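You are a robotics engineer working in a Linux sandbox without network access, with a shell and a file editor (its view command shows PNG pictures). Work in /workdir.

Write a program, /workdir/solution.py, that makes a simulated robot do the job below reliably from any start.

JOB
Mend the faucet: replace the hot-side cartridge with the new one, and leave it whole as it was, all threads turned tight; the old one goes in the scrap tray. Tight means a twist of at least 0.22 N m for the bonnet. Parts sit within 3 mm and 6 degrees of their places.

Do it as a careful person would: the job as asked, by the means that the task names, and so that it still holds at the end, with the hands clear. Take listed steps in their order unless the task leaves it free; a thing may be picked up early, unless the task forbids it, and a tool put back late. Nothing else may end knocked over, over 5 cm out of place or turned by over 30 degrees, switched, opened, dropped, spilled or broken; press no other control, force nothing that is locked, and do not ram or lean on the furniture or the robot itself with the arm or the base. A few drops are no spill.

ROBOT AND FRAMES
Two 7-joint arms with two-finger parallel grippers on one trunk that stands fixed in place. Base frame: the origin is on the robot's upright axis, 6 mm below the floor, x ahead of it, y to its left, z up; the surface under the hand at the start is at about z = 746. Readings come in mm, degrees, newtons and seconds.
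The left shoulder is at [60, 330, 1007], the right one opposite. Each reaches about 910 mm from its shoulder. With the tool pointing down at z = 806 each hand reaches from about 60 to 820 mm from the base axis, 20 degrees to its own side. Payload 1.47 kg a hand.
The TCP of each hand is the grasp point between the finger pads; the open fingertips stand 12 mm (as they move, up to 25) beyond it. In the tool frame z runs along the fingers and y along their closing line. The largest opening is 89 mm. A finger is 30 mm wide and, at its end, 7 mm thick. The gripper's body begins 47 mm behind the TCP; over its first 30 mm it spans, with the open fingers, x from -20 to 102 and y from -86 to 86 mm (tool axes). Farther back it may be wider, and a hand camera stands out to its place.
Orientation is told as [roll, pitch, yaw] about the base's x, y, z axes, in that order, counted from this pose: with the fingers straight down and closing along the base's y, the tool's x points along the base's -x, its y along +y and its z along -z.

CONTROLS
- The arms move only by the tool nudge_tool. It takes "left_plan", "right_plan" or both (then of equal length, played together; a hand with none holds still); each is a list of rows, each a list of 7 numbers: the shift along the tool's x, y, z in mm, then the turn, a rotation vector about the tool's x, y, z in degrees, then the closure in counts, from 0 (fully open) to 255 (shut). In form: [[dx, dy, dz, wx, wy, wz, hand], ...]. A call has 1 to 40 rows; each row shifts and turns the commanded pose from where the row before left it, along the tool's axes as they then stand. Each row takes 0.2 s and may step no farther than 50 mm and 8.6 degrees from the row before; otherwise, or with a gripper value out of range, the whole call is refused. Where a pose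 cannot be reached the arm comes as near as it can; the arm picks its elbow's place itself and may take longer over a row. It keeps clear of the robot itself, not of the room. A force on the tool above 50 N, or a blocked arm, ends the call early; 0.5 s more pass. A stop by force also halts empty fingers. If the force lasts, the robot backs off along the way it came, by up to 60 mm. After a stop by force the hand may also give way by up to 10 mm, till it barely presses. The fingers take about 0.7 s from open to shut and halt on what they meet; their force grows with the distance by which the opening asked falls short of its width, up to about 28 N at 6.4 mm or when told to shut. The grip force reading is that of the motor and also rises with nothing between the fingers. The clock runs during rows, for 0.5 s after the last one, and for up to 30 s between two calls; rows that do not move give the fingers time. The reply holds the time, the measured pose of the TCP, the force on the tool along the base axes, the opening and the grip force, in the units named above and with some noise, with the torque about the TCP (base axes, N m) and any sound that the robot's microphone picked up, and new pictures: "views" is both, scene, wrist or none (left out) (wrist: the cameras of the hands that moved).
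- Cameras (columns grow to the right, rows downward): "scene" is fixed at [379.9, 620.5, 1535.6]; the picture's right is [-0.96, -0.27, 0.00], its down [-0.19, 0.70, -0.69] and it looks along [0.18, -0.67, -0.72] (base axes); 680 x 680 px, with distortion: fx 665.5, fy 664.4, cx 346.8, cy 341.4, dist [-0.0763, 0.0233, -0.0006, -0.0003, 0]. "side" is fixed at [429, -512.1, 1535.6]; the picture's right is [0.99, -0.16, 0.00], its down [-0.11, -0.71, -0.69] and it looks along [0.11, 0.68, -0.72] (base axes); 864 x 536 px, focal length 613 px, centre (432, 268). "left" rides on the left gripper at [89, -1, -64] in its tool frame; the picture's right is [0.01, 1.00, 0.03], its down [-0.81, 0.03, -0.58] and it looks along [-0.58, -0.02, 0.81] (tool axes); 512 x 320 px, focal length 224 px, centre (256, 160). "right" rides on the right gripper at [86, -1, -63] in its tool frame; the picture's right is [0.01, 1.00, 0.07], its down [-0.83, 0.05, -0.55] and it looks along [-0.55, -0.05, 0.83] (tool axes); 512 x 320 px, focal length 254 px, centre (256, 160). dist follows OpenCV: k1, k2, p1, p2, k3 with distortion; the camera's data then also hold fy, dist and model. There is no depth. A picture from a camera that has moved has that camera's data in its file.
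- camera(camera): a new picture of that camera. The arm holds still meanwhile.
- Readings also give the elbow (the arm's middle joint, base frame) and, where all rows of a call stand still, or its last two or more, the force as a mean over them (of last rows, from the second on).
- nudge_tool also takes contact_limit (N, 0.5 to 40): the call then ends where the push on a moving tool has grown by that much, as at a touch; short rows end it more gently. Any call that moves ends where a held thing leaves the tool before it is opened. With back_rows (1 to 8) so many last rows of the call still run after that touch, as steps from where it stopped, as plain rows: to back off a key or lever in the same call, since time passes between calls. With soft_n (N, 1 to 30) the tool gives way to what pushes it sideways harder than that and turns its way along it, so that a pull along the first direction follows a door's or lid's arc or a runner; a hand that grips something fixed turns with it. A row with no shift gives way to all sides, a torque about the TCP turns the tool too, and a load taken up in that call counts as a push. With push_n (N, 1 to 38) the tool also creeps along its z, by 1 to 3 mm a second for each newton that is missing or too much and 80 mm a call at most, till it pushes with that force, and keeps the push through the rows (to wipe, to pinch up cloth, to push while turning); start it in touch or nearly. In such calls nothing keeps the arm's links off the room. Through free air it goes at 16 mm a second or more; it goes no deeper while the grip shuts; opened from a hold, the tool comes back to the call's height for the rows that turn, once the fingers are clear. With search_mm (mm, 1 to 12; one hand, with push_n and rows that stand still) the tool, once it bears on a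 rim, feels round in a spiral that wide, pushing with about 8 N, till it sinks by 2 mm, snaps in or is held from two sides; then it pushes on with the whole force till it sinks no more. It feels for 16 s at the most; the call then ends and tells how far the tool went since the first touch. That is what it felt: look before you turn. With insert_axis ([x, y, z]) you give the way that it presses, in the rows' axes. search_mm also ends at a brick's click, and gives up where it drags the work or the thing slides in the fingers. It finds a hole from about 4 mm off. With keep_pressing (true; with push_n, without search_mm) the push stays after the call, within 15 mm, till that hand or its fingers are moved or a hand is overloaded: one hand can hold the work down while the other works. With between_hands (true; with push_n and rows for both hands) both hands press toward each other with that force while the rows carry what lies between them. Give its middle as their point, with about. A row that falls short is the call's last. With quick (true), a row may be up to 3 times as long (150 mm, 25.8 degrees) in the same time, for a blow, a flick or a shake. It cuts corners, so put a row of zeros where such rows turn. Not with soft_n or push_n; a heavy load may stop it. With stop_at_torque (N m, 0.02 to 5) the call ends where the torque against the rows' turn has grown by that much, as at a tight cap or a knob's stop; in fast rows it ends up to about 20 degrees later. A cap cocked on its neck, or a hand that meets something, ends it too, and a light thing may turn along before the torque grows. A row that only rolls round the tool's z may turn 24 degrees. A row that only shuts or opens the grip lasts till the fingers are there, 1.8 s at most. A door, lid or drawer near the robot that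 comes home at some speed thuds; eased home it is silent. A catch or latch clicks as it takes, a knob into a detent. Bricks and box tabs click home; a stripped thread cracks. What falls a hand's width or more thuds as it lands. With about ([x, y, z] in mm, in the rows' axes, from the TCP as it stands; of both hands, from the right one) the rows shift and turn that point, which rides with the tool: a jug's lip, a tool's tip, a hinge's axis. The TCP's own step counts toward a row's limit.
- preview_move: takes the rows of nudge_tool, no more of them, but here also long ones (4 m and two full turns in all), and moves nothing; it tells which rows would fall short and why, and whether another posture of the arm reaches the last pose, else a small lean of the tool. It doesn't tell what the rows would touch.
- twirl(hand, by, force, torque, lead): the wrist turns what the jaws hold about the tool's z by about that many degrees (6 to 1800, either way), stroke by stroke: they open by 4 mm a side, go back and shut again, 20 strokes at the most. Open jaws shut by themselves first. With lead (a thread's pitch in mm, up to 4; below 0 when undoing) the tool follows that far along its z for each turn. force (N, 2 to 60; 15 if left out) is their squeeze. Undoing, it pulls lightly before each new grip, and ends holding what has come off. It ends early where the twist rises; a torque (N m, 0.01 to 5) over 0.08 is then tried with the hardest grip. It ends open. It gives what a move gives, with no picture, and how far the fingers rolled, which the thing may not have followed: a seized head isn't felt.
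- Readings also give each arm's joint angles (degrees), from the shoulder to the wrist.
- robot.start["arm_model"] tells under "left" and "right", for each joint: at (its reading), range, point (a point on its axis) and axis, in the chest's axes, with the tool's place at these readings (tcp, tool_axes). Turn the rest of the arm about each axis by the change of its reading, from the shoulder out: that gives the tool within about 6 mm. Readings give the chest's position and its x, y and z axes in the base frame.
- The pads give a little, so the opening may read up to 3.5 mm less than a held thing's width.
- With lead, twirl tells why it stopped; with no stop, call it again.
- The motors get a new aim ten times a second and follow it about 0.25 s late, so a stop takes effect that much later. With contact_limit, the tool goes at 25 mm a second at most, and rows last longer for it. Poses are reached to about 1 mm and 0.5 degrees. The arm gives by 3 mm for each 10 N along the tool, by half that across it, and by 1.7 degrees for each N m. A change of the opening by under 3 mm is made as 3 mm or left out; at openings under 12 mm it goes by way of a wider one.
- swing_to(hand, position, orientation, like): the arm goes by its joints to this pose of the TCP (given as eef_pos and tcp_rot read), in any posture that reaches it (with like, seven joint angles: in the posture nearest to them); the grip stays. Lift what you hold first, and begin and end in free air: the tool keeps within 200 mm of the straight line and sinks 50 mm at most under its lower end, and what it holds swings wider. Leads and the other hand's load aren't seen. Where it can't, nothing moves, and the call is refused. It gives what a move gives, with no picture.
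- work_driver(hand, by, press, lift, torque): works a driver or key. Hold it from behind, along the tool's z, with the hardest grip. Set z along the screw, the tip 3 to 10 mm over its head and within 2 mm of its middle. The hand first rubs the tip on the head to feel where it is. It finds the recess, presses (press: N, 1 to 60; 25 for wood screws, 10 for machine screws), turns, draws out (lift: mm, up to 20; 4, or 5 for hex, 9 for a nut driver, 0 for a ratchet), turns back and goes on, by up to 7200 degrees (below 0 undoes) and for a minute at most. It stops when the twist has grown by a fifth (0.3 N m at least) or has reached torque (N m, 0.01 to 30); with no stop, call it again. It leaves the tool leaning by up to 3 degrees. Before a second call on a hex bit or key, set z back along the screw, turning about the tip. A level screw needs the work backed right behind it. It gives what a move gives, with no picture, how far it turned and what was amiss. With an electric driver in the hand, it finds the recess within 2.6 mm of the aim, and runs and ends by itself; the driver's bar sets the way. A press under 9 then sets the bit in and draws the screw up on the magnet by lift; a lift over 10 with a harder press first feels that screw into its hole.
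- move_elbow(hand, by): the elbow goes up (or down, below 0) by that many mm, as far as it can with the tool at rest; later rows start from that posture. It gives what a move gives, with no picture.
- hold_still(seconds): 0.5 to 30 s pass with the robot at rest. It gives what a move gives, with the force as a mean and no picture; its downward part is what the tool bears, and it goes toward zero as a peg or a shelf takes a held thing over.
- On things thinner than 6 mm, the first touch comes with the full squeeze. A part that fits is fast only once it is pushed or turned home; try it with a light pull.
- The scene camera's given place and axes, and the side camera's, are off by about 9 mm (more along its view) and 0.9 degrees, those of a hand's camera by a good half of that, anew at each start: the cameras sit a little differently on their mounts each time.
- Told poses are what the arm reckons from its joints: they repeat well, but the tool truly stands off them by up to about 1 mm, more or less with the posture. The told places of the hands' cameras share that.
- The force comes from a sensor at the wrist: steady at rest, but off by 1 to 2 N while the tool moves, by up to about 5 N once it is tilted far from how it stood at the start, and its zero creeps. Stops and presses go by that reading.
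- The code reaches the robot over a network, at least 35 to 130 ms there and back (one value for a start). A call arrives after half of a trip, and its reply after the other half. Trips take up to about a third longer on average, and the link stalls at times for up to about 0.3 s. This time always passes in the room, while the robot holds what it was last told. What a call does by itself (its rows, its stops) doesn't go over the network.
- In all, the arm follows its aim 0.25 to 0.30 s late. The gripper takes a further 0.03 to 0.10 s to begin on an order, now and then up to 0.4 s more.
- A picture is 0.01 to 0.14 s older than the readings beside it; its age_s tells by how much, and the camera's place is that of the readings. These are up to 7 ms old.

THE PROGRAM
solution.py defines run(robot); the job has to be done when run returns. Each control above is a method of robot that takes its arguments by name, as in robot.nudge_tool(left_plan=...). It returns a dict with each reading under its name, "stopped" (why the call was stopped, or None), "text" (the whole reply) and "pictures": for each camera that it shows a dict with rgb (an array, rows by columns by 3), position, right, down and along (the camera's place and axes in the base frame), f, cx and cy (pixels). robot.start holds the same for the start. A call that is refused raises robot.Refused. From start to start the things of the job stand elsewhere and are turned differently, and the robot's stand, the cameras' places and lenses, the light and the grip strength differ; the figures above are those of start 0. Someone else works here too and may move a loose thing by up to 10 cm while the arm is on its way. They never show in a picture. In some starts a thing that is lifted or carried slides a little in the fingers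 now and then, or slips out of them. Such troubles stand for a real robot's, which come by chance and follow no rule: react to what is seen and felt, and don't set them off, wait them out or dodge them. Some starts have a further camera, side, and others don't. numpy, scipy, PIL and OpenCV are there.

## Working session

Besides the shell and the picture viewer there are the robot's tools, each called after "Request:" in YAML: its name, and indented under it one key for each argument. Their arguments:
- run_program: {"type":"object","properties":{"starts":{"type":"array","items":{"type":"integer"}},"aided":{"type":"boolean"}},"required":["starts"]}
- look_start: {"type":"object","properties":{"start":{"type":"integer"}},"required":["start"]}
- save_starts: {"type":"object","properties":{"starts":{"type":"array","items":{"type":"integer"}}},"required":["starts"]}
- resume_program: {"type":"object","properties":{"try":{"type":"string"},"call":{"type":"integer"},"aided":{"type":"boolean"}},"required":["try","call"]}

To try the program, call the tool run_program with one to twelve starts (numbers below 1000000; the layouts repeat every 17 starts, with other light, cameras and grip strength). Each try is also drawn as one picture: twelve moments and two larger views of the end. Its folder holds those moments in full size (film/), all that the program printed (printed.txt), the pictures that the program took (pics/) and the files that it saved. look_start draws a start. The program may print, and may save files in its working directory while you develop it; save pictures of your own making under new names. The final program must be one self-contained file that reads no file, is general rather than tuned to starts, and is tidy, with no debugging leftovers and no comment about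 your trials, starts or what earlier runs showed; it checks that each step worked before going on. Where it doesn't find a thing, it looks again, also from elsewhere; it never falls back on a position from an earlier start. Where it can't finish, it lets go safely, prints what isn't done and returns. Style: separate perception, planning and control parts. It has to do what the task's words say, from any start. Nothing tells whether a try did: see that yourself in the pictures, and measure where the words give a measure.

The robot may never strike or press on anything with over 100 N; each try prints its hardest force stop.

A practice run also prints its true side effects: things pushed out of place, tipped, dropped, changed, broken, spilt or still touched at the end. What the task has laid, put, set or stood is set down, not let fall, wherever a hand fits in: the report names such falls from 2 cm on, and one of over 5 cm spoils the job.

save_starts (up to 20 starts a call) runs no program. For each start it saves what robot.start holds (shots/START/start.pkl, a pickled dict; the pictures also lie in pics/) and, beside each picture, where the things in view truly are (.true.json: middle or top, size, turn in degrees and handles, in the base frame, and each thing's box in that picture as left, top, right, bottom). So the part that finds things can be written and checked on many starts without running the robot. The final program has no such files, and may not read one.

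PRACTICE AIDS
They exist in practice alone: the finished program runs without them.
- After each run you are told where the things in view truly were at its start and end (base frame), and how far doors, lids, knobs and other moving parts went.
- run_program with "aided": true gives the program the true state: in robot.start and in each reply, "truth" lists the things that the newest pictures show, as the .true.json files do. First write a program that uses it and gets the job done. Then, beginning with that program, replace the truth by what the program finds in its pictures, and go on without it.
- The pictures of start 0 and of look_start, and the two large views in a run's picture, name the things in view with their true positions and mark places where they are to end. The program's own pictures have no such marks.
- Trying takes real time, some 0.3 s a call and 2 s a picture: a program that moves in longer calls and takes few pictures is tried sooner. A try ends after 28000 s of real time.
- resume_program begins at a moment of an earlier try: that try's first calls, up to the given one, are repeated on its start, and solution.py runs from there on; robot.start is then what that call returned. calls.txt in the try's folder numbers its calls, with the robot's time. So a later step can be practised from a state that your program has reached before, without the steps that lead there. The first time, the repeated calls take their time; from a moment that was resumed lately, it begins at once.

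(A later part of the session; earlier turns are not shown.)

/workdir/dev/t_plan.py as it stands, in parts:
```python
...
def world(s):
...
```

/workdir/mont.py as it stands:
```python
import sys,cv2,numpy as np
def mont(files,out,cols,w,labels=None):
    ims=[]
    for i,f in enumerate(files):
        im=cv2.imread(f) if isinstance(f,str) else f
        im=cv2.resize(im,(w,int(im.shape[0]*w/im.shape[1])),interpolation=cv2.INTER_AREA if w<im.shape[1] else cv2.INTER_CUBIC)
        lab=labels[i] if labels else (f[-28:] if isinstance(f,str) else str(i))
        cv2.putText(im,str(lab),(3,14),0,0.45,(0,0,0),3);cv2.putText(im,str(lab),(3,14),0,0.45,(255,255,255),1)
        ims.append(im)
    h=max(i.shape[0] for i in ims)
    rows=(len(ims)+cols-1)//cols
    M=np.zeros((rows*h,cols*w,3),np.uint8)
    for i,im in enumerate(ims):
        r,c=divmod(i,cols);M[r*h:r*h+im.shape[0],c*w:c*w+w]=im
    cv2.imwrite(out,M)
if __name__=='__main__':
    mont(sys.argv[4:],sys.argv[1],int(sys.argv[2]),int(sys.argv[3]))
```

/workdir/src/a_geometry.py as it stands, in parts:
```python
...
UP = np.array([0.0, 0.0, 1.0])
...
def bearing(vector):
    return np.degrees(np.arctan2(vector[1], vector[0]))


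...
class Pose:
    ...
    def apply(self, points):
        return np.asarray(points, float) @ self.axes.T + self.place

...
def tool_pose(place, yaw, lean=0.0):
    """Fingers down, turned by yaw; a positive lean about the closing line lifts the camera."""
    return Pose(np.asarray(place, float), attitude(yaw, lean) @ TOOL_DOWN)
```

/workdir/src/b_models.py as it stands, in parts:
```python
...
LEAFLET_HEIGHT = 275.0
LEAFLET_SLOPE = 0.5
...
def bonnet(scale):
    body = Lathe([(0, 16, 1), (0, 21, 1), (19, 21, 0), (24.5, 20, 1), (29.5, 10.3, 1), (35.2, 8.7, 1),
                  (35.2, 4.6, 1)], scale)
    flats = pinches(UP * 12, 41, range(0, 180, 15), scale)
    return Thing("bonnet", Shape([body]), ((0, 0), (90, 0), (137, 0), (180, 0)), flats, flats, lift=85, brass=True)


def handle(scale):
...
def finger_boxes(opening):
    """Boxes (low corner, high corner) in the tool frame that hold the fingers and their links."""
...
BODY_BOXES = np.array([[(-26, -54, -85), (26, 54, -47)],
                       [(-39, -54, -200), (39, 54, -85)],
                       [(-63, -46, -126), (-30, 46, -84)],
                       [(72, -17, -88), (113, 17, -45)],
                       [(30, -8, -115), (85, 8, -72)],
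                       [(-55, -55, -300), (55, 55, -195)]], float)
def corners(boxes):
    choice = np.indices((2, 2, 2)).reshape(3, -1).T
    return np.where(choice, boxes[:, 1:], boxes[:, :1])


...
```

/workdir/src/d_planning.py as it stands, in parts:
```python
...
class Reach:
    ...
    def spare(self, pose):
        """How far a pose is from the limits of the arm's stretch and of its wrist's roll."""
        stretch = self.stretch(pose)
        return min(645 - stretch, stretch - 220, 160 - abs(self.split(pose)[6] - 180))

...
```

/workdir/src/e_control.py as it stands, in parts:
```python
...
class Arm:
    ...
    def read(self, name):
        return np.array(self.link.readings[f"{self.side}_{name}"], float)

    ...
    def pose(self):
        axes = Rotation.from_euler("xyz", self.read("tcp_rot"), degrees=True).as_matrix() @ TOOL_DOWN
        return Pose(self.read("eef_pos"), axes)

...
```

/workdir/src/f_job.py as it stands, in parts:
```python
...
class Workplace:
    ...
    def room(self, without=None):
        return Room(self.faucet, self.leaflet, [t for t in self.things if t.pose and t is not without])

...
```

```bash
cd /workdir && cat src/d_planning.py src/e_control.py
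```

```text
# ======================================================================================
# Planning
# ======================================================================================

CAMERA_PLACE = np.array([88.0, 0.0, -64.0])
FULL_OPENING = 88.8
GRIP_ROOM = 26.0
LEANS = (0, 15, -15, 30, -30, 45, 60)
LEAST_GAP = 5.0


class Reach:
    """What one arm can reach, and how it gets there without passing the end of its wrist's roll."""

    def __init__(self, side):
        self.sign = 1 if side == "left" else -1
        self.shoulder = np.array([60.0, 330.0 * self.sign, 1007.0])

    def split(self, pose):
        """A pose as place, lean vector and roll; the wrist's range ends at rolls of 0 and 360."""
        lean = swing(-UP, pose.z)
        yaw = bearing(-turn(-lean) @ pose.axes[:, 0])
        return np.r_[pose.place, lean, self.sign * (yaw - bearing(pose.place - self.shoulder)) % 360]

    def join(self, parts):
        yaw = bearing(parts[:3] - self.shoulder) + self.sign * parts[6]
        return Pose(parts[:3], turn(parts[3:6]) @ turn(UP * yaw) @ TOOL_DOWN)

    def stretch(self, pose):
        """The distance from the shoulder to the wrist."""
        x, y, z = pose.local(self.shoulder)
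        return np.hypot(np.hypot(x, y) - 76, z + 247)

    def spare(self, pose):
        """How far a pose is from the limits of the arm's stretch and of its wrist's roll."""
        stretch = self.stretch(pose)
        return min(645 - stretch, stretch - 220, 160 - abs(self.split(pose)[6] - 180))

    def raised(self, parts, z):
        """A split pose lifted to at least a height, and drawn in as far as the arm's length asks."""
        parts = np.r_[parts[:2], max(z, parts[2]), parts[3:]]
        parts[:3] -= 1.2 * max(self.stretch(self.join(parts)) - 645, 0) * level(bearing(parts[:3] - self.shoulder))
        return parts


# ---- Ways through free air ------------------------------------------------------------

def stops(way, stride, angle):
    """Split poses along a way, no farther apart than a stride and an angle."""
    for start, end in zip(way, way[1:]):
        change = end - start
        count = int(np.ceil(np.hypot(np.linalg.norm(change[:3]) / stride, np.linalg.norm(change[3:]) / angle)))
        yield from np.linspace(start, end, count + 1)[1:]


def route(room, reach, start, goal, opening, hold):
    """The corners of the lowest clear way between two split poses: up, across and down."""
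    def gap(stop):
        return room.clearance(reach.join(stop), opening, hold)

    def needed(stop):
        """Near its ends a way may be as narrow as they are."""
        return min(25, *(min(0.7 * width, width - 1) + 0.25 * apart(stop[:3], end[:3]) for end, width in ends))

    ends = [(end, gap(end)) for end in (start, goal)]
    for z in room.faucet.bench + np.arange(160, 460, 25):
        way = [start, reach.raised(start, z), reach.raised(goal, z), goal]
        if all(gap(stop) >= needed(stop) for stop in stops(way, 12, 8)):
            return way
    raise Trouble("there is no clear way for the hand")


# ---- Where to look from ---------------------------------------------------------------

def aimed_at(target, distance, yaw, lean):
    """The tool's pose in which its camera has a target in the free middle of the picture."""
    return tool_pose(target, yaw, lean) @ Pose(-CAMERA_PLACE - distance * turn([0, -32, 0]) @ UP)


def viewpoints(room, reach, target, distance, count):
    """Poses from which the hand camera sees a target, from sides as different as possible."""
    around = target + 14 * np.vstack([level(np.arange(0, 360, 60.0)), UP])
    options, chosen = [], []
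    for yaw, lean in product(range(0, 360, 20), (0, -20, 25)):
        pose = aimed_at(target, distance, yaw, lean)
        if reach.spare(pose) > 10 and pose.place[2] > room.faucet.bench + 95 and room.clearance(pose, FULL_OPENING) > 30:
            eye = pose.apply(CAMERA_PLACE)
            merit = 2 * in_sight(eye, around, room.balls).mean() - abs(lean) / 80 + min(reach.spare(pose), 80) / 400
            options.append((pose, unit(eye - target), merit))
    while options and len(chosen) < count:
        totals = [merit + 2 * min([0.7] + [np.linalg.norm(side - other[1]) for other in chosen])
                  for _, side, merit in options]
        chosen.append(options.pop(np.argmax(totals)))
    return [option[0] for option in chosen]


# ---- How to take a part and where to leave it -----------------------------------------

@dataclass
class Hold:
    """A part between the fingers: its pose in the tool frame, and its width there."""
    part: Thing
    pose: Pose
    width: float

    @property
    def opening(self):
        return min(self.width + GRIP_ROOM, FULL_OPENING)

    @property
    def lean(self):
        """By how much the tool leans about its closing line when the part is upright."""
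        return np.degrees(np.arctan2(self.pose.z[0], -self.pose.z[2]))

    def tool_at(self, part_pose):
        return part_pose @ self.pose.inverse()


def holds(part):
    """The ways to take a part as it stands or lies, with the fingertips off the floor."""
    floor = part.pose.apply(part.shape.points)[:, 2].min()
    for frame, width in part.pinches if part.pose.tilt < 10 else part.spare_pinches:
        pinch = part.pose @ frame
        slope = abs(pinch.axes[2, 1])
        pads = corners(finger_boxes(width)[[0, 4]])
        for closing, lean in product((pinch.axes[:, 1], -pinch.axes[:, 1]), LEANS if slope < 0.3 else ()):
            slant = turn(swing(level(bearing(closing)), closing))
            axes = slant @ tool_pose(pinch.place, bearing(closing) - 90, lean).axes
            too_low = floor + 2.5 + slope * GRIP_ROOM / 2 - pinch.place[2] - (pads @ axes[2]).min()
            to_pad_edge = axes @ [np.clip(-lean / 2, -15, 15), 0, fingertip(width)]
            share = max(too_low / -to_pad_edge[2], 0)
            if share < 0.78:
                yield Hold(part, Pose(pinch.place - share * to_pad_edge, axes).inverse() @ part.pose, width)


def way_out(faucet, pose):
    """The direction in which a hand draws back: straight up from the faucet, elsewhere more along itself."""
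    return UP if apart(pose.place, faucet.hot) < 20 else unit(0.5 * UP - pose.z)


def hover(faucet, hold, part_pose):
    """From where a hand goes straight to take or leave a part."""
    pose = hold.tool_at(part_pose)
    return pose.shifted(hold.part.lift * way_out(faucet, pose))


def ease(room, reach, hold, part_pose):
    """How well a hand can take or leave a part at a pose; minus infinity where it cannot."""
    pose, above = hold.tool_at(part_pose), hover(room.faucet, hold, part_pose)
    spare = min(reach.spare(pose), reach.spare(above))
    if spare < 0 or not room.off_floor(pose, finger_boxes(hold.width), 0.5):
        return -np.inf
    gap = min(25.0, room.clearance(above, hold.width, hold))
    for place in np.linspace(pose.place, above.place, 4):
        gap = min(gap, room.clearance(Pose(place, pose.axes), hold.opening))
        if gap < LEAST_GAP:
            return -np.inf
    seen = in_sight(above.apply(CAMERA_PLACE), part_pose.apply(hold.part.shape.points[::20]), room.balls)
    return gap / 10 + min(spare, 50) / 50 + seen.mean() - (180 - pose.tilt) / 20


def best_goal(room, reach, hold, goals):
    """The pose among goals at which a held part is left most easily, after its merit."""
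    return max([(-np.inf, None)] + [(ease(room, reach, hold, goal), goal) for goal in goals], key=itemgetter(0))


def plan_carry(room, reach, part, goals):
    """The hold and goal that suit best, or None. goals(hold) gives the poses that would do."""
    picks = [(ease(room, reach, hold, part.pose), hold) for hold in holds(part)
             if abs(hold.lean) < 5 or not part.mounted or part.slides_out]
    plans = []
    for merit, hold in sorted(picks, key=itemgetter(0), reverse=True):
        if np.isinf(merit) or len(plans) == 6:
            break
        goal_merit, goal = best_goal(room, reach, hold, goals(hold))
        if goal:
            plans.append((merit + goal_merit, hold, goal))
    return max(plans, key=itemgetter(0))[1:] if plans else None


def placings(spots, tilt, hold):
    """Poses in which a held part can be let go on some spots with a given tilt, the fingers level."""
    leans = {(hold.lean + sign * tilt + 180) % 360 - 180 for sign in (-1, 1)}
    return [resting(hold.part.shape, tool_pose(spot, yaw, lean).axes @ hold.pose.axes, spot, spot[2])
            for lean in leans if -36 < lean < 66 for spot in spots for yaw in range(0, 360, 20)]


def seatings(hold):
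    """The poses in which a part, held along its axis, fits its seat: a round one turned any way."""
    seat = hold.part.seat
    yaws = range(0, 360, 20) if hold.part.shape.period == 1 else [0]
    return [Pose(seat.place, turn(UP * yaw) @ seat.axes) for yaw in yaws if abs(hold.lean) < 5]


def free_spots(room, bare, near):
    """A few bare points of the bench with room around them, as near to a point as possible."""
    spots = []
    for spot in sorted(bare, key=lambda point: apart(point, near)):
        roomy = (apart(room.solids[:, :3], spot) - room.solids[:, 3]).min() > 70
        if roomy and room.leaflet.local(spot)[0] < -120 and all(apart(spot, other) > 70 for other in spots):
            spots.append(spot)
    return spots[:4]


# ======================================================================================
# Control
# ======================================================================================

class Link:
    """The robot, its latest readings, and the sounds that it has picked up."""

    def __init__(self, robot):
        self.robot, self.readings, self.heard = robot, dict(robot.start), ""

    def call(self, control, **arguments):
        try:
            reply = getattr(self.robot, control)(**arguments)
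        except self.robot.Refused as refusal:
            raise Trouble(f"the robot refused a call ({refusal})") from refusal
        self.readings.update(reply)
        self.heard += reply.get("text", "").partition("heard:")[2]
        return reply


class Arm:
    """One arm with its gripper and camera."""

    def __init__(self, link, side):
        self.link, self.side, self.reach = link, side, Reach(side)
        self.asked = FULL_OPENING
        self.hold = None
        self.mount = None

    def read(self, name):
        return np.array(self.link.readings[f"{self.side}_{name}"], float)

    @property
    def pose(self):
        axes = Rotation.from_euler("xyz", self.read("tcp_rot"), degrees=True).as_matrix() @ TOOL_DOWN
        return Pose(self.read("eef_pos"), axes)

    @property
    def split_pose(self):
        """The pose, split, with the roll on the side of its range on which the wrist joint stands."""
        parts = self.reach.split(self.pose)
        parts[6] += 360 * round((self.read("joint angles")[6] + 180 - parts[6]) / 360)
        return parts

    @property
    def opening(self):
        return float(self.read("gripper_width"))

    @property
    def is_holding(self):
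        return self.hold is not None and abs(self.opening - self.hold.width) < 2 + 0.12 * self.hold.width

    def upright_at(self, place):
        """The pose with the fingers straight down at a place, and the wrist rolled about as it is."""
        return self.reach.join(np.r_[place, 0, 0, 0, np.clip(self.split_pose[6], 40, 320)])

    @property
    def rest_pose(self):
        """A pose beside the trunk, high above the bench."""
        return self.upright_at(self.reach.shoulder + [260, 140 * self.reach.sign, 100])

    @property
    def is_resting(self):
        return np.linalg.norm(self.pose.place - self.rest_pose.place) < 30

    def view(self):
        picture = self.link.call("camera", camera=self.side)["pictures"][self.side]
        return View(picture, self.pose, self.opening).correct(self.mount or Pose(np.zeros(3)))

    def play(self, rows, **options):
        """Run rows until they end or are stopped, and give the last reply."""
        closure = int(np.clip(255 * (1 - self.asked / FULL_OPENING), 0, 255))
        rows = [[*map(float, row), closure] for row in rows]
        for first in range(0, len(rows), 40):
            reply = self.link.call("nudge_tool", **{f"{self.side}_plan": rows[first:first + 40]}, **options)
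            if self.hold and not self.is_holding:
                raise Trouble(f"the {self.hold.part.name} slipped out of the fingers")
            if reply["stopped"]:
                break
        return reply

    def follow(self, poses, stride, **options):
        """Go through some poses, in rows of at most a stride."""
        here, rows = self.pose, []
        for goal in poses:
            start, spin = here, turn_vector(goal.axes @ here.axes.T)
            count = int(max(np.linalg.norm(goal.place - start.place) / stride, np.linalg.norm(spin) / 8.5)) + 1
            for share in np.arange(1, count + 1) / count:
                there = Pose(start.place + share * (goal.place - start.place), turn(share * spin) @ start.axes)
                step, here = here.inverse() @ there, there
                rows.append([*step.place, *turn_vector(step.axes)])
        return self.play(rows + [[0] * 6], **options)

    def sweep(self, way):
        """Go through free air along a way of split poses."""
        reply = self.follow(map(self.reach.join, stops(way, 36, 7.5)), 45)
        if reply["stopped"] or np.linalg.norm(self.pose.place - way[-1][:3]) > 15:
            raise Trouble(f"the {self.side} arm fell short of its aim")

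    def feel(self, goal, limit=6.0, stride=5.0):
        """Go straight to a pose, and tell whether a push of limit newtons stopped the hand."""
        return bool(self.follow([goal], stride, contact_limit=limit)["stopped"])

    def slide(self, goal, limit=8.0):
        """Go straight to a pose where nothing ought to be in the way."""
        if self.feel(goal, limit):
            raise Trouble(f"something is in the way of the {self.side} hand")

    def settle(self, goal):
        """Work off the last millimetre by which friction holds the arm back."""
        for _ in range(4):
            if np.linalg.norm((self.pose.place - goal.place) * [1, 1, 0.2]) > 0.35:
                self.feel(goal)

    def set_opening(self, opening):
        self.asked = opening
        self.play([[0] * 6])

    def grip(self, hold):
        self.set_opening(hold.width - 14)
        self.hold = hold
        if not self.is_holding:
            self.release()
            raise Trouble(f"the fingers missed the {hold.part.name}")

    def release(self):
        hold, self.hold = self.hold, None
        self.set_opening(hold.opening)

    def search(self, push):
        """Press the held part down and feel round until it sinks."""
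        self.play([[0] * 6] * 10, push_n=push, search_mm=3)

    def twirl(self, way, torque, until):
        """Screw what stands between the fingers down (1) or up (-1); tell whether it ended as hoped."""
        for _ in range(4):
            reply = self.link.call("twirl", hand=self.side, by=way * 900, lead=way * THREAD_PITCH,
                                   force=28, torque=torque)
            if until in (reply["stopped"] or ""):
                return True
        return False
```

```bash
cd /workdir && cat src/f_job.py
```

```text
# ======================================================================================
# The job
# ======================================================================================

TIGHTENING_TORQUE = 0.4
LOOSENING_TORQUE = 1.5
SURE_SCORE = 0.38
TRIES = 6


class Workplace:
    """Takes the hands about the bench and keeps track of where things are."""

    def __init__(self, arms):
        self.arms = arms
        self.faucet = self.leaflet = self.bare = None
        self.things, self.overview = [], []

    def room(self, without=None):
        return Room(self.faucet, self.leaflet, [t for t in self.things if t.pose and t is not without])

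    def arms_near(self, point):
        return sorted(self.arms, key=lambda arm: apart(arm.reach.shoulder, point))

    def go(self, arm, goal):
        way = [arm.split_pose, arm.reach.split(goal)]
        if self.faucet:
            way = route(self.room(arm.hold and arm.hold.part), arm.reach, *way, arm.opening, arm.hold)
        arm.sweep(way)

    def rest_arms(self, but=None):
        for arm in self.arms:
            if arm is not but and not arm.is_resting:
                self.go(arm, arm.rest_pose)

    def travel(self, arm, goal, opening=None):
        """Take a hand to a pose. Where its opening is to change, it goes with the narrower one."""
        self.rest_arms(but=arm)
        if opening is not None and opening < arm.asked:
            arm.set_opening(opening)
        self.go(arm, goal)
        if opening is not None and opening > arm.asked:
            arm.set_opening(opening)

    def views_from(self, arm, poses):
        views = []
        for pose in sorted(poses, key=lambda pose: arm.reach.split(pose)[6] * (180 - arm.split_pose[6])):
            self.travel(arm, pose, FULL_OPENING)
            views.append(arm.view())
        return views

    # ---- The faucet ----

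    def spot_faucet(self):
        """Look down on the bench, stretch by stretch, until pictures show both caps."""
        for x, y in product((650, 480), (60, 290, -170, 175, -55, 520, -400)):
            target = np.array([x, y, BENCH_Z + CAP_HEIGHT])
            arm = self.arms_near(target)[0]
            outward = bearing(target - arm.reach.shoulder)
            poses = [aimed_at(target, 250, 180, 30), aimed_at(target, 280, outward + 35 * arm.reach.sign, 0)]
            views = self.views_from(arm, poses)
            caps = find_caps(views, target[2])
            if caps is not None:
                self.faucet = Faucet(*caps)
                self.leaflet = find_leaflet(views, self.faucet)
                return
        raise Trouble("the faucet is nowhere to be seen")

    def sight_caps(self, arm, sides, distance):
        """Views around some caps, until each is sighted thrice, and their (view, side, pixel) sightings."""
        caps = self.faucet.caps
        poses = viewpoints(self.room(), arm.reach, caps[sides].mean(axis=0), distance, 8)
        views, sightings = [], []
        for batch in (poses[:4], poses[4:6], poses[6:]):
            for view in self.views_from(arm, batch):
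                views.append(view)
                pixels = [cap_pixel(view, side, caps[side]) for side in sides]
                sightings += [(view, side, pixel) for side, pixel in zip(sides, pixels) if pixel is not None]
            if all(sum(sighting[1] == side for sighting in sightings) >= 3 for side in sides):
                return views, sightings
        raise Trouble("the handles' caps cannot be made out")

    def measure_faucet(self):
        """Place the faucet and the nearer hand's camera: from afar, from near by, and by touch."""
        def place_by(sightings, caps, doubt):
            caps, arm.mount, miss = adjust(sightings, caps, doubt)
            if miss > 0.6:
                raise Trouble("the pictures of the faucet do not agree")
            self.faucet = Faucet(*caps)

        self.spot_faucet()
        arm = self.arms_near(self.faucet.hot)[0]
        self.overview, far = self.sight_caps(arm, [HOT, COLD], 240)
        place_by(far, self.faucet.caps, 30)
        close_views, close = self.sight_caps(arm, [HOT], 135)
        place_by(far + close, self.faucet.caps, 30)
        z = self.feel_top(arm, self.faucet.hot)
        place_by(far + close, np.array([at_height(cap, z) for cap in self.faucet.caps]), [30, 30, 0.2] * 2)
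        views = [view.correct(arm.mount) for view in self.overview + close_views]
        self.leaflet = find_leaflet(self.overview, self.faucet)
        self.bare = bare_spots(views, self.faucet, 44)
        return close_views

    def feel_top(self, arm, top, push=None):
        """The height of a top under the shut fingertips, after pressing on it if a push is given."""
        tip = UP * fingertip(0)
        above = arm.upright_at(top + tip + UP * 24)
        self.travel(arm, above, 0)
        for force in (push, 3) if push else (3,):
            if not arm.feel(above.shifted(-UP * (36 + force)), force, stride=1.5):
                raise Trouble("the fingertips met nothing on the faucet")
            height = (arm.pose.place - tip)[2]
            arm.feel(arm.pose.shifted(UP * 4), 40)
        arm.slide(above)
        return height

    # ---- Loose things ----

    def calibrate(self, arm):
        """Measure how the second hand's camera sits, once the faucet's place is known."""
        if arm.mount is None:
            sightings = self.sight_caps(arm, [COLD], 230)[1] + self.sight_caps(arm, [COLD], 150)[1]
            arm.mount = adjust(sightings, self.faucet.caps, 0.3)[1]

    def look(self, target, distance, thing):
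        """Two views of a thing at a target, by the nearest hand that is ready and can get them."""
        for arm in sorted(self.arms_near(target), key=lambda arm: (arm.mount is None, arm.is_resting)):
            for farther in (0, 50, 100):
                poses = viewpoints(self.room(thing), arm.reach, target, distance + farther, 2)
                if len(poses) == 2:
                    self.calibrate(arm)
                    return self.views_from(arm, poses)
        return []

    def outlooks(self, thing, last_seen):
        """Sets of views: around where a thing was last seen, then all over the bench."""
        if last_seen is None:
            yield self.overview
        else:
            yield self.look(at_height(last_seen, self.faucet.bench), 320, thing)
        for x, y in ((-120, 0), (50, 0), (-60, 240), (-60, -240), (-300, 150), (-300, -150), (-150, 480), (-150, -480)):
            yield self.look(self.faucet.frame.apply([x, y, 0]), 320, thing)

    def find(self, thing):
        """Search for a loose thing, and make sure of it from near by."""
        last_seen = thing.middle if thing.pose else None
        thing.pose = None
        room = self.room()
        taken = [other.middle for other in self.things if other.pose and other.pinches and thing.pinches]

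        def open_bench(points):
            wanted = (self.leaflet.local(points)[..., 0] < 0) & (apart(points, self.faucet.frame.place) < 620)
            return wanted & np.all([apart(points, spot) > 22 for spot in taken], axis=0)

        for views in self.outlooks(thing, last_seen):
            for rough in find_resting(thing, views, room, open_bench):
                if rough.score < 0.8 * SURE_SCORE:
                    break
                close = self.look(rough.middle, 130 + np.ptp(thing.shape.points, axis=0).max(), thing)
                matches = find_resting(thing, close, room, lambda points: apart(points, rough.middle) < 35)
                if matches and matches[0].score > SURE_SCORE:
                    thing.shape, thing.pose = matches[0].shape, matches[0].pose
                    return
        raise Trouble(f"the {thing.name} is nowhere to be seen")

    def confirm(self, thing, views):
        """Whether some views show a thing about where it is thought to be; if so, note just where."""
        match = fit_resting(thing.shape, thing.pose, views, self.room(thing).balls)
        confirmed = match.score > 0.8 * SURE_SCORE and apart(match.middle, thing.middle) < 12
        if confirmed:
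            thing.pose = match.pose
        return confirmed

    def inspect_seat(self, part, rises):
        """The best match for a part on the faucet's axis, from a new look."""
        views = self.look(part.seat.apply(UP * part.shape.height), 150, part)
        return fit_on_axis(part, views, self.room(part), rises)

    def trace(self, part):
        """Find a part that has left the fingers: it may have stayed on the faucet."""
        part.mounted = False
        if apart(part.middle, self.faucet.hot) < 30:
            match = self.inspect_seat(part, range(0, 25, 3))
            if match.score > SURE_SCORE:
                part.pose, part.mounted = match.pose, True
                return
        self.find(part)


class Repair:
    """The steps of the repair. Each checks its outcome, and can be tried again after a mishap."""

    def __init__(self, robot):
        self.link = Link(robot)
        self.place = Workplace([Arm(self.link, side) for side in ("left", "right")])
        self.handle = self.bonnet = self.old = self.new = self.tray = None

    @property
    def faucet(self):
        return self.place.faucet

    @property
    def arms(self):
        """Both arms, first the one that works on the hot side."""
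        return self.place.arms_near(self.faucet.hot)

    def steps(self):
        return [("find the faucet", self.find_faucet),
                ("find the new cartridge", lambda: self.place.find(self.new)),
                ("find the scrap tray", lambda: self.place.find(self.tray)),
                ("pull the handle off", lambda: self.take_off(self.handle)),
                ("unscrew the bonnet", lambda: self.take_off(self.bonnet)),
                ("put the old cartridge in the tray", self.scrap),
                ("seat the new cartridge", lambda: self.fit(self.new, self.press_cartridge)),
                ("screw the bonnet tight", lambda: self.fit(self.bonnet, self.tighten_bonnet)),
                ("press the handle on", lambda: self.fit(self.handle, self.press_handle))]

    def attempt(self, step):
        for mishaps in range(TRIES):
            try:
                if mishaps:
                    self.recover()
                return step()
            except Trouble:
                if mishaps == TRIES - 1:
                    raise

    def recover(self):
        """Draw the hands back, put aside what they hold, and find what has slipped out of them."""
        for arm in self.arms if self.faucet else ():
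            hold = arm.hold
            if hold and not arm.is_holding:
                hold.part.pose = arm.pose @ hold.pose
                arm.release()
            rise = np.clip(self.faucet.hot[2] + 45 - arm.pose.place[2], 0, 90)
            if rise:
                arm.feel(arm.pose.shifted(rise * way_out(self.faucet, arm.pose)), 40)
            if arm.hold:
                hold.part.mounted = False
                self.put_aside(arm)
            elif hold:
                self.place.trace(hold.part)

    def find_faucet(self):
        views = self.place.measure_faucet()
        scale = self.faucet.scale
        self.handle, self.bonnet, self.tray = handle(scale), bonnet(scale), scrap_tray()
        self.old, self.new = cartridge("old cartridge", scale, False), cartridge("new cartridge", scale, True)
        for part, height in ((self.handle, HANDLE_SEAT), (self.bonnet, BONNET_SEAT), (self.old, CARTRIDGE_SEAT)):
            part.pose = part.seat = Pose(self.faucet.on_axis(height))
            part.mounted = True
        self.new.seat = self.old.seat
        self.handle.seat.axes = fit_on_axis(self.handle, views, self.place.room(), [0]).pose.axes
        self.place.things = [self.handle, self.bonnet, self.old, self.new, self.tray]

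    # ---- Taking and leaving ----

    def plan(self, part, choices):
        """The arm, hold and goal for the first choice of goals that can be met, or None."""
        if part.pose is None:
            self.place.find(part)
        for goals, arm in product(choices, self.arms):
            plan = plan_carry(self.place.room(part), arm.reach, part, goals)
            if plan:
                return arm, *plan
        return None

    def reach_for(self, arm, hold):
        """Bring the open fingers around a part, after a last look at it."""
        part = hold.part
        self.place.calibrate(arm)
        self.place.travel(arm, hover(self.faucet, hold, part.pose), hold.opening)
        if not part.mounted and not self.place.confirm(part, [arm.view()]):
            self.place.find(part)
            raise Trouble(f"the {part.name} does not stay where it was seen")
        arm.slide(hold.tool_at(part.pose), 5)

    def pick(self, arm, hold):
        part = hold.part
        self.reach_for(arm, hold)
        if part is self.bonnet and part.mounted:
            if not arm.twirl(-1, LOOSENING_TORQUE, until="come off"):
                raise Trouble("the bonnet does not come off")
            part.pose = fit_in_hand(arm.view(), part.shape, arm.pose @ hold.pose).pose
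        arm.grip(hold)
        gripped = refine(part.shape, part.pose, [arm.view()], NO_BALLS, [1, 1, 0.01, 0.01, 0.01, 2]).pose
        hold.pose = arm.pose.inverse() @ gripped
        arm.slide(hover(self.faucet, hold, gripped), 40 if part.mounted else 12)
        part.mounted = False

    def bring_over(self, arm, goal):
        """Carry the held part to just above a pose, and see how it sits in the fingers by now."""
        hold = arm.hold
        self.place.travel(arm, hover(self.faucet, hold, goal))
        view = arm.view()
        hold.pose = arm.pose.inverse() @ fit_in_hand(view, hold.part.shape, arm.pose @ hold.pose).pose
        return view

    def set_down(self, arm, goal):
        pose = arm.hold.tool_at(goal)
        if arm.feel(pose.shifted(UP * 14), 4) or not arm.feel(pose.shifted(-UP * 12), 3.5, stride=1.5):
            self.place.bare = self.place.bare[apart(self.place.bare, goal.place) > 60]
            raise Trouble(f"the {arm.hold.part.name} finds no footing")
        self.let_go(arm, goal)

    def let_go(self, arm, goal):
        hold = arm.hold
        left = arm.pose @ hold.pose
        righted = turn(swing(left.z, UP)) if goal.tilt < 10 else np.eye(3)
        hold.part.pose = Pose(at_height(left.place, goal.place[2]), righted @ left.axes)
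        arm.release()
        arm.slide(hover(self.faucet, hold, left))

    def parkings(self, part):
        """Choices of goals on the open bench: upright if one grip can do that, else on its side."""
        near = self.faucet.hot + 150 * level(bearing(self.arms[0].reach.shoulder - self.faucet.hot))
        spots = free_spots(self.place.room(part), self.place.bare, near)
        return [partial(placings, spots, tilt) for tilt in (0, 86)]

    def put_aside(self, arm):
        part = arm.hold.part
        for goals in self.parkings(part):
            _, goal = best_goal(self.place.room(part), arm.reach, arm.hold, goals(arm.hold))
            if goal:
                self.bring_over(arm, goal)
                self.set_down(arm, goal)
                if goal.tilt > 10:
                    self.place.find(part)
                return
        raise Trouble(f"there is no room for the {part.name}")

    def park(self, part):
        plan = self.plan(part, self.parkings(part))
        if not plan:
            raise Trouble(f"no hand can get at the {part.name}")
        arm, hold, _ = plan
        self.pick(arm, hold)
        self.put_aside(arm)

    def fetch(self, part, choices):
        """Take a part in a grip that suits one of its goals, by way of the open bench if need be."""
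        for _ in range(5):
            plan = self.plan(part, choices)
            if plan:
                arm, hold, goal = plan
                self.pick(arm, hold)
                return arm, goal
            self.park(part)
        raise Trouble(f"no grip suits the {part.name}")

    # ---- Taking apart ----

    def take_off(self, part):
        if part.mounted:
            self.park(part)

    def is_scrapped(self):
        """Look at the tray, and tell whether the old cartridge is in it."""
        views = self.place.look(self.tray.middle, 250, self.old) if self.tray.pose else []
        for thing in (self.tray, self.old):
            if not (thing.pose and self.place.confirm(thing, views)):
                self.place.find(thing)
        return self.tray.shape.surrounds(self.tray.pose.local(self.old.middle), margin=8)

    def scrap(self):
        if not self.old.mounted and self.is_scrapped():
            return
        middle, *ends = self.tray.pose.apply([(x, 0, TRAY_FLOOR) for x in (0, -22, 22)])
        arm, goal = self.fetch(self.old, [partial(placings, spots, 0) for spots in ([middle], ends)])
        if not self.place.confirm(self.tray, [self.bring_over(arm, goal)]):
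            raise Trouble("the tray does not stay where it was seen")
        self.set_down(arm, goal)
        if not self.is_scrapped():
            raise Trouble("the old cartridge is not in the tray")

    # ---- Putting together ----

    def fit(self, part, fasten):
        if not part.mounted:
            self.insert(*self.fetch(part, [seatings]))
        if not fasten(self.arms[0]):
            self.place.trace(part)
            self.take_off(part)
            raise Trouble(f"the {part.name} does not sit as it should")

    def insert(self, arm, goal):
        """Lower the held part onto its seat; where it catches on an edge, feel round for the way in."""
        hold, part = arm.hold, arm.hold.part
        entry = self.faucet.on_axis(SOCKET_TOP if part is self.new else STEM_TOP)
        end = self.faucet.on_axis(THREAD_START) if part is self.bonnet else goal.place

        def is_down():
            return (arm.pose @ hold.pose).place[2] < end[2] + 3

        for _ in range(3):
            self.bring_over(arm, goal)
            poised = hold.tool_at(Pose(entry + UP * 5, goal.axes))
            if not arm.feel(poised, 4):
                arm.settle(poised)
                arm.feel(hold.tool_at(goal).shifted(-UP * 4), 4, stride=2)
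                if not is_down():
                    arm.search(15)
                if is_down():
                    part.mounted = True
                    return self.let_go(arm, Pose(end, goal.axes))
            arm.slide(arm.pose.shifted(UP * (hover(self.faucet, hold, goal).place - arm.pose.place)), 40)
        raise Trouble(f"the {part.name} does not go onto its seat")

    def press_cartridge(self, arm):
        top = self.faucet.on_axis(STEM_TOP)
        return any(self.place.feel_top(arm, top, push) < top[2] + 1.5 for push in (10, 25, 38))

    def tighten_bonnet(self, arm):
        plan = plan_carry(self.place.room(self.bonnet), arm.reach, self.bonnet, seatings)
        if not plan:
            raise Trouble("no hand can get at the bonnet")
        hold = plan[0]
        self.reach_for(arm, hold)
        is_tight = arm.twirl(1, TIGHTENING_TORQUE, until="rose to the torque")
        arm.set_opening(hold.opening)
        arm.slide(arm.pose.shifted(UP * 70))
        match = self.place.inspect_seat(self.bonnet, range(0, 10, 2))
        self.bonnet.pose = match.pose
        return is_tight and match.pose.place[2] < self.bonnet.seat.place[2] + 2.2

    def press_handle(self, arm):
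        self.link.heard = ""
        for _ in range(2):
            rise = self.place.feel_top(arm, self.faucet.hot, 38) - self.faucet.hot[2]
            if rise < 0.4 or "snap" in self.link.heard:
                break
        match = self.place.inspect_seat(self.handle, [0])
        askew = np.linalg.norm(turn_vector(match.pose.axes @ self.handle.seat.axes.T))
        return abs(rise) < 1.5 and askew < 4.5


def run(robot):
    repair = Repair(robot)
    steps = repair.steps()
    try:
        while steps:
            repair.attempt(steps[0][1])
            del steps[0]
        print("The faucet is mended, and the old cartridge is in the scrap tray.")
    except Trouble as trouble:
        print(f"Stopped, because {trouble}. Not done: " + "; ".join(name for name, _ in steps) + ".")
        with suppress(Trouble):
            repair.recover()
    try:
        repair.attempt(repair.place.rest_arms)
    except Trouble as trouble:
        print(f"The hands are not back at rest, because {trouble}.")
```

```bash
cd /workdir && cat dev/t_plan.py dev/off.py dev/harness.py; ls dev runs | head -80
```

```text
exec(open('/workdir/dev/off.py').read())
def world(s):
    T=tr.truth(s); top=lambda n:at_height(T[n][0]['centre'],T[n][0]['foot_top_z'][1])
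    F=Faucet(top('hot cross handle'),top('cold cross handle'))
    L=[t for f in glob.glob(f'runs/0[01][81]_start{s}/rec.pkl') if f[5:8] in('008','011') for r in pickle.load(open(f,'rb')) for t in r['truth'] if t['name']=='faucet leaflet']
    if L: ax=turn(UP*(L[0]['yaw']+90)); leaf=Pose(at_height(np.array(L[0]['centre'])-ax[:,0]*88,F.bench),ax)
    else: leaf=F.frame@Pose(np.array([110.,0,0]))
    class R: start={}
    j=Repair(R()); j.place.faucet=F; j.place.leaflet=leaf; sc=F.scale
    j.handle,j.bonnet,j.tray,j.old,j.new=j.place.things=[handle(sc),bonnet(sc),scrap_tray(),cartridge('old',sc,False),cartridge('new',sc,True)]
    for p,h in((j.handle,HANDLE_SEAT),(j.bonnet,BONNET_SEAT),(j.old,CARTRIDGE_SEAT)): p.pose=p.seat=Pose(F.on_axis(h),F.frame.axes); p.mounted=True
    j.new.seat=j.old.seat; j.new.pose=Pose(at_height(T['new cartridge'][0]['centre'],F.bench)); t=T['scrap dish'][0]; j.tray.pose=Pose(at_height(t['top'],F.bench),turn(UP*t['yaw']))
    j.place.bare=np.array([[x,y,F.bench] for x in range(300,620,20) for y in range(-100,600,20)])
    return j
def show(j,tag,part,ch):
    t=time.time(); p=j.plan(part,ch)
    if not p: print(tag,'NONE %.0fs'%(time.time()-t),end=' | '); return None
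    arm,h,g=p; print(tag,arm.side[0],'l%.0f'%h.lean,'t%.0f'%g.tilt,'gap%.0f/%.0f'%tuple(j.place.room(part).clearance(h.tool_at(q),h.opening) for q in(part.pose,g)),'%.0fs'%(time.time()-t),end=' | ')
    part.pose=g; part.mounted=False; return p
if __name__=='__main__':
  for s in range(17):
    j=world(s); print(s,end=' ')
    show(j,'H',j.handle,j.parkings(j.handle)); show(j,'B',j.bonnet,j.parkings(j.bonnet))
    m,*e=j.tray.pose.apply([(x,0,TRAY_FLOOR) for x in(0,-22,22)])
    show(j,'O',j.old,[partial(placings,x,0) for x in([m],e)])
    if not show(j,'N',j.new,[seatings]): show(j,'Np',j.new,j.parkings(j.new)); show(j,'N',j.new,[seatings])
    print([bool(j.plan(p,[seatings])) for p in(j.bonnet,j.handle)])
import sys,glob,pickle,time; sys.path[:0]=['/workdir','/workdir/dev']
import mont,tr
for f in sorted(glob.glob('/workdir/src/*.py')): exec(compile(open(f).read(),f,'exec'))
np.set_printoptions(suppress=True,precision=2,linewidth=200)
def mkview(r): return View(r['pic'],Pose(*r['pose']),r['w'])
def overlay(v,ms,S=2,box=None,mask=None):
    im=v.rgb[...,::-1].copy()
    if mask is not None: im[mask<.5]=im[mask<.5]//2+np.uint8([90,0,0])
    im=cv2.resize(im,None,fx=S,fy=S,interpolation=cv2.INTER_CUBIC)
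    for i,m in enumerate(ms):
        for q in (v.contour(m.shape,m.pose)[1]+.5)*S-.5:
            if abs(q).max()<1e4: cv2.circle(im,tuple((q*16).astype(int)),12,(0,255,0) if i==0 else (255,0,255),-1,cv2.LINE_AA,4)
    if box:
        u=np.clip(v.project(ms[0].middle),0,v.size)*S; u=u.astype(int); w=box*S
        im=cv2.copyMakeBorder(im,w,w,w,w,0)[u[1]:u[1]+2*w,u[0]:u[0]+2*w]
    return im


# ---- development harness ----
import sys, pickle, time, traceback
np.set_printoptions(suppress=True, precision=1, linewidth=220)
_REC = []; _T = {}; _N = [0]; _DEPTH=[0]
def _truth(reply):
    ch = []
    for t in reply.get('truth', []) or []:
        n = t['name']
        if n == 'bonnet':
            c = _T.get('cold cross handle')
            if c is None or apart(np.array(t['centre']), np.array(c['centre'])) < 6: continue
        if n in ('bonnet', 'hot cross handle', 'cold cross handle', 'new cartridge', 'hot-side cartridge', 'scrap dish'):
            key = lambda t: ([int(v) for v in t.get('centre', t.get('top'))], int(t.get('yaw', 0)), t.get('tilt'))
            if n not in _T or key(_T[n]) != key(t): ch.append((n[:5], *key(t)))
            _T[n] = t
    if ch: print('      T', *ch)
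_call = Link.call
def _logged(self, control, **a):
    r = _call(self, control, **a); _N[0] += 1
    side = a.get('hand') or a.get('camera') or ('left' if 'left_plan' in a else 'right')
    st = [f.name for f in traceback.extract_stack()[:-1] if f.name not in ('play', 'follow', 'w', '<lambda>', 'go')][-3:]
    if control != 'camera':
        extra = [l[:110] for l in r['text'].split('\n') if not l.startswith(('left_', 'right_', 'chest', 'time_s')) and 'joints allow' not in l]
        extra = [('TOUCH' + e[14:18] if 'changed by as much' in e else e) for e in extra]
        o = {k[:6]: (len(v) if k.endswith('plan') else v) for k, v in a.items() if k != 'hand'}
        g = lambda n: np.array(r[f'{side}_{n}'])
        print(f"#{_N[0]} t{r['time_s']:.0f}", '>'.join(st), *[f'{k}={v}' for k, v in o.items()], g('eef_pos'), g('tcp_rot'), 'F', g('force'), 'Mz', g('moment')[2], 'w', g('gripper_width'), *extra)
    else: print(f'#{_N[0]} pic', side)
    _truth(r)
    return r
Link.call = _logged
_view = Arm.view
def _v(self):
    v = _view(self); v.n = _N[0]
    _REC.append(dict(n=_N[0], cam=self.side, pic=self.link.readings['pictures'][self.side], pose=(v.tool.place, v.tool.axes), w=v.opening, truth=dict(_T), mount=self.mount and (self.mount.place, self.mount.axes),
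                     tag=traceback.extract_stack()[-2].name))
    return v
Arm.view = _v
def _wrap(owner, name, fmt):
    f = owner[name] if isinstance(owner, dict) else getattr(owner, name)
    def w(*a, **k):
        t = time.process_time(); _DEPTH[0] += 1
        try: r = f(*a, **k)
        finally: _DEPTH[0] -= 1
        if not _DEPTH[0]: print('   *', name, fmt(r, *a), '%.1fs' % (time.process_time() - t))
        return r
    if isinstance(owner, dict): owner[name] = w
    else: setattr(owner, name, w)
_m = lambda m: f'{m.middle} tilt{m.pose.tilt:.0f} yaw{bearing(m.pose.axes[:, 0]):.0f} s{m.score:.2f}'
_G = globals()
_wrap(_G, 'adjust', lambda r, s, *a: f'n={[x[1] for x in s]} {r[0].ravel()} mount {r[1].place} {turn_vector(r[1].axes)} rms {r[2]:.2f}')
_wrap(_G, 'find_caps', lambda r, *a: None if r is None else r.ravel())
_wrap(_G, 'find_leaflet', lambda r, v, F: f'{F.frame.local(r.place)} {bearing(r.axes[:, 0]):.0f} bench {F.bench:.1f} scale {F.scale:.3f}')
_wrap(_G, 'bare_spots', lambda r, *a: len(r))
_wrap(_G, 'find_resting', lambda r, th, vs, R, w: th.name + ' ' + ' | '.join(_m(m) + ' b%.2f' % brassiness(vs, m, R.balls) for m in r))
_wrap(_G, 'refine', lambda r, s, g, *a: f'{_m(r)} d{r.pose.place - g.place}')
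_wrap(_G, 'fit_in_hand', lambda r, v, s, g: f'{_m(r)} d{r.pose.place - g.place}')
_wrap(_G, 'plan_carry', lambda r, *a: r and f'held{r[-2].pose.place} lean{r[-2].lean:.0f} goal{r[-1].place} tilt{r[-1].tilt:.0f}')
_wrap(_G, 'fit_on_axis', lambda r, p, *a: f'{p.name} {_m(r)} d{r.pose.place - p.seat.place}')
_wrap(Workplace, 'confirm', lambda r, w, t, vs: f'{t.name} {r} {_m(fit_resting(t.shape, t.pose, vs, w.room(t).balls))}')
_steps = Repair.steps
def _named(n, f):
    def w(): print('STEP', n); return f()
    return w
Repair.steps = lambda self: [(n, _named(n, f)) for n, f in _steps(self)]
def _tinit(self, m): Exception.__init__(self, m); print('TROUBLE', m)
Trouble.__init__ = _tinit
_run = run
def run(robot):
    out = sys.stdout; sys.stdout = open('log.txt', 'w', buffering=1); t = time.time()
    _truth(robot.start); _truth(robot.start)
    try: _run(robot)
    except Exception: traceback.print_exc(file=sys.stdout); print(traceback.format_exc()[-300:], file=out)
    print('END real %.0f s cpu %.0f' % (time.time() - t, time.process_time()))
    print(*[l for l in open('log.txt').read().split('\n') if l.startswith(('TROUBLE', 'END', 'Stopped', 'The '))], sep=' | ', file=out)
    pickle.dump(_REC, open('rec.pkl', 'wb'))
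dev:
arm0.py
capdata.py
e1.py
e2.py
e3.py
e4.py
e5.py
e6.py
geo.py
harness.py
lib0.py
off.py
probe.py
probe2.py
t_caps.py
t_plan.py

runs:
003_start0
004_start0
005_start0
006_start0
007_start0
008_start1
008_start2
008_start3
008_start4
008_start5
008_start6
009_start6
010_start6
011_start10
011_start11
011_start12
011_start13
011_start14
011_start15
011_start16
011_start20
011_start23
011_start7
011_start8
011_start9
012_start3
013_start10
013_start12
013_start14
013_start16
013_start2
013_start9
014_start12
```

Request:
look_start:
  start: 12

```text
time_s: 0.0
left_eef_pos: [418.1, 198.6, 1085.7]
left_tcp_rot: [0.0, 0.0, 0.0]
left_force: [0.0, -0.1, 0.0]
left_moment: [0.01, -0.01, 0.0]
left_gripper_width: 88.8
left_gripper_force: 0.1
left_joint angles: [94.1, -38.7, -52.0, 114.5, -29.5, 91.5, -131.7]
left_elbow: [111.9, 484.2, 1256.1]
right_eef_pos: [364.3, -142.8, 1082.0]
right_tcp_rot: [-0.1, 0.0, 0.0]
right_force: [0.0, 0.0, 0.0]
right_moment: [-0.01, 0.0, 0.0]
right_gripper_width: 88.8
right_gripper_force: 0.1
right_joint angles: [57.2, -25.2, -19.9, 120.7, -8.5, 83.3, -140.0]
right_elbow: [32.0, -407.0, 1293.0]
chest position: [0.1, 0.1, 1007.1]
chest axes: [[1.0, 0.0, 0.0], [0.0, 1.0, 0.0], [0.0, 0.0, 1.0]]
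pictures: runs/015_start12/pics/000_scene.png, runs/015_start12/pics/000_right.png, runs/015_start12/pics/000_left.png, runs/015_start12/pics/000_side.png
```

View /workdir/runs/015_start12/pics/000_side.png

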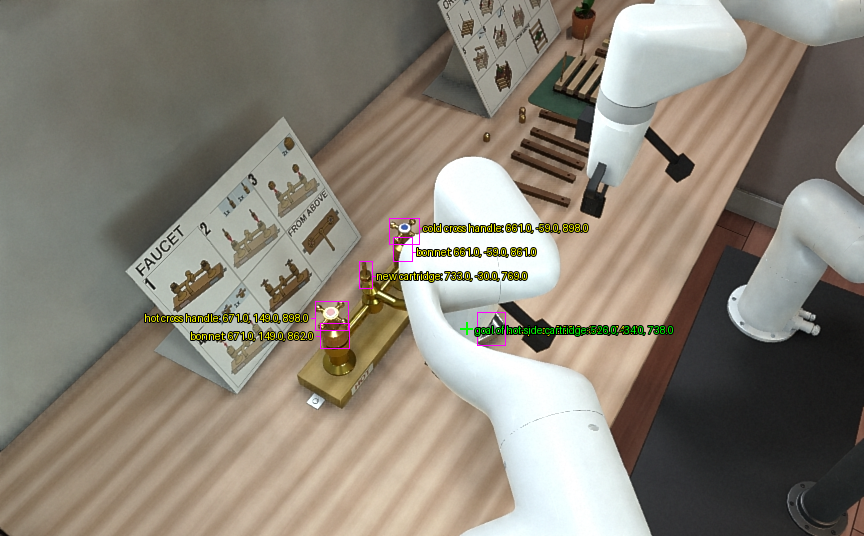

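```bash
cd /workdir && cat > dev/t12.py <<'EOF'
__name__='x'
exec(open('/workdir/dev/t_plan.py').read())
for s in (12,2):
    j=world(s); F=j.faucet
    j.handle.pose=j.bonnet.pose=j.old.pose=None
    R=j.place.room(j.new)
    print(s,'scale',F.scale,'new',F.frame.local(j.new.pose.place),'leaf',F.frame.local(R.leaflet.place),bearing(R.leaflet.axes[:,0]),F.yaw)
    def detail(pose,op):
        boxes=np.vstack([finger_boxes(op),BODY_BOXES])
        local = pose.local(R.solids[:, :3])[:, None]
        outside = np.maximum(np.maximum(boxes[:, 0] - local, local - boxes[:, 1]), 0)
        d=np.linalg.norm(outside, axis=2) - R.solids[:, 3:]
        i,b=np.unravel_index(d.argmin(),d.shape)
        x,_,z=R.leaflet.local(pose.apply(corners(boxes))).T
        l=np.maximum(0.9 * (LEAFLET_SLOPE * z - x), z - LEAFLET_HEIGHT)
        return d.min(),b,F.frame.local(R.solids[i,:3]).round(),l.min(),l.min(axis=0).argmin()
    res=[]
    for arm in j.arms:
      for yaw in range(0,360,10):
        for lean in range(-40,71,5):
          for h in (64,72):
           for dx in (0,-8,8):
            p=tool_pose(j.new.pose.place+UP*(34*F.scale+h-34),yaw,lean); p=p@Pose(np.array([dx,0,0.]))
            sp=arm.reach.spare(p)
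            if sp<0: continue
            d=detail(p,34); res.append((min(d[0],d[3]),arm.side,yaw,lean,h,dx,round(sp),d))
    res.sort(key=lambda r:-r[0])
    for key in [(64,0),(72,0),(64,8),(64,-8),(72,8),(72,-8)]:
        for r in [r for r in res if r[4:6]==key][:3]: print('  %.1f'%r[0],*r[1:7],'%.1f'%r[7][0],r[7][1],r[7][2],'leaf %.1f'%r[7][3],r[7][4])
EOF
python dev/t12.py
```

```text
12 scale 1.0412012293500235 new [ 70.52 -71.7    0.  ] leaf [137.39  37.1    0.  ] 1.0 -2.7524854002686823
  -3.7 left 280 -20 64 0 5 -3.7 7 [  0. -58.  89.] leaf 54.6 3
  -4.5 left 270 -25 64 0 0 -4.5 7 [ -0. -48.  89.] leaf 48.6 3
  -4.5 left 90 25 64 0 0 -4.5 3 [ -0. -48.  89.] leaf 48.6 7
  1.2 left 270 -25 72 0 0 1.2 9 [  0.   0. 121.] leaf 52.2 3
  1.2 left 90 25 72 0 0 1.2 9 [  0.   0. 121.] leaf 52.2 7
  -1.8 left 280 -25 72 0 15 -1.8 7 [  -0. -104.  117.] leaf 57.5 3
  -3.5 left 90 30 64 8 4 -3.5 3 [ -0. -48.  89.] leaf 49.3 7
  -5.6 left 90 35 64 8 10 -5.6 3 [ -0. -48.  89.] leaf 48.2 7
  -6.2 left 90 40 64 8 15 -6.2 3 [ -0. -48.  89.] leaf 47.1 7
  -3.5 left 270 -30 64 -8 4 -3.5 7 [ -0. -48.  89.] leaf 49.3 3
  -4.8 left 280 -30 64 -8 21 -4.8 7 [  0. -63.  89.] leaf 53.8 3
  -5.6 left 270 -35 64 -8 10 -5.6 7 [ -0. -48.  89.] leaf 48.2 3
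  0.1 left 90 30 72 8 4 0.1 9 [  0.   0. 121.] leaf 52.9 7
  -0.0 left 280 -20 72 8 9 -0.0 10 [  25. -104.  168.] leaf 58.0 3
  -1.2 left 270 -25 72 8 3 -1.2 7 [ -0. -38.  89.] leaf 50.5 3
  0.1 left 270 -30 72 -8 4 0.1 9 [  0.   0. 121.] leaf 52.9 3
  -1.2 left 90 25 72 -8 3 -1.2 3 [ -0. -38.  89.] leaf 50.5 7
  -3.9 left 270 -35 72 -8 10 -3.9 9 [  0.   0. 121.] leaf 51.8 3
2 scale 0.9604686356149272 new [ 69.9  -27.83   0.  ] leaf [ 139.28 -102.7     0.  ] 0.0 -1.7899106082460605
  8.0 right 150 5 64 0 5 8.0 3 [ -0. -96. 117.] leaf 20.8 11
  7.9 right 140 5 64 0 2 7.9 3 [  0. -73. 155.] leaf 28.4 11
  7.1 left 140 10 64 0 5 7.1 10 [  0.   0. 111.] leaf 36.1 11
  10.8 left 130 10 72 0 3 10.8 3 [ -0. -96. 111.] leaf 49.3 11
  10.8 left 130 15 72 0 22 10.8 3 [ -0. -96. 111.] leaf 55.4 4
  10.8 right 130 10 72 0 3 10.8 3 [ -0. -96. 111.] leaf 49.3 11
  10.9 right 150 5 64 8 0 10.9 3 [ 23. -96. 155.] leaf 14.9 11
  9.6 right 160 5 64 8 2 10.3 3 [ 23. -96. 155.] leaf 9.6 11
  8.8 right 150 10 64 8 12 8.8 10 [  0.   0. 111.] leaf 23.5 11
  7.4 right 140 5 64 -8 5 7.4 3 [  0. -73. 155.] leaf 33.5 11
  5.9 right 150 5 64 -8 9 5.9 3 [  0. -73. 155.] leaf 26.7 11
  5.3 left 140 10 64 -8 13 5.3 3 [ -0. -63.  82.] leaf 40.9 11
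  10.8 right 130 10 72 8 1 10.8 3 [ -0. -96. 111.] leaf 45.4 11
  10.8 left 130 15 72 8 14 10.8 3 [ -0. -96. 111.] leaf 51.9 4
  10.8 right 130 15 72 8 6 10.8 3 [ -0. -96. 111.] leaf 51.9 4
  8.9 left 130 10 72 -8 10 8.9 8 [  0.   0. 111.] leaf 53.2 11
  8.9 right 130 10 72 -8 4 8.9 8 [  0.   0. 111.] leaf 53.2 11
  7.4 right 140 5 72 -8 4 7.4 3 [  0. -73. 155.] leaf 37.1 11
```

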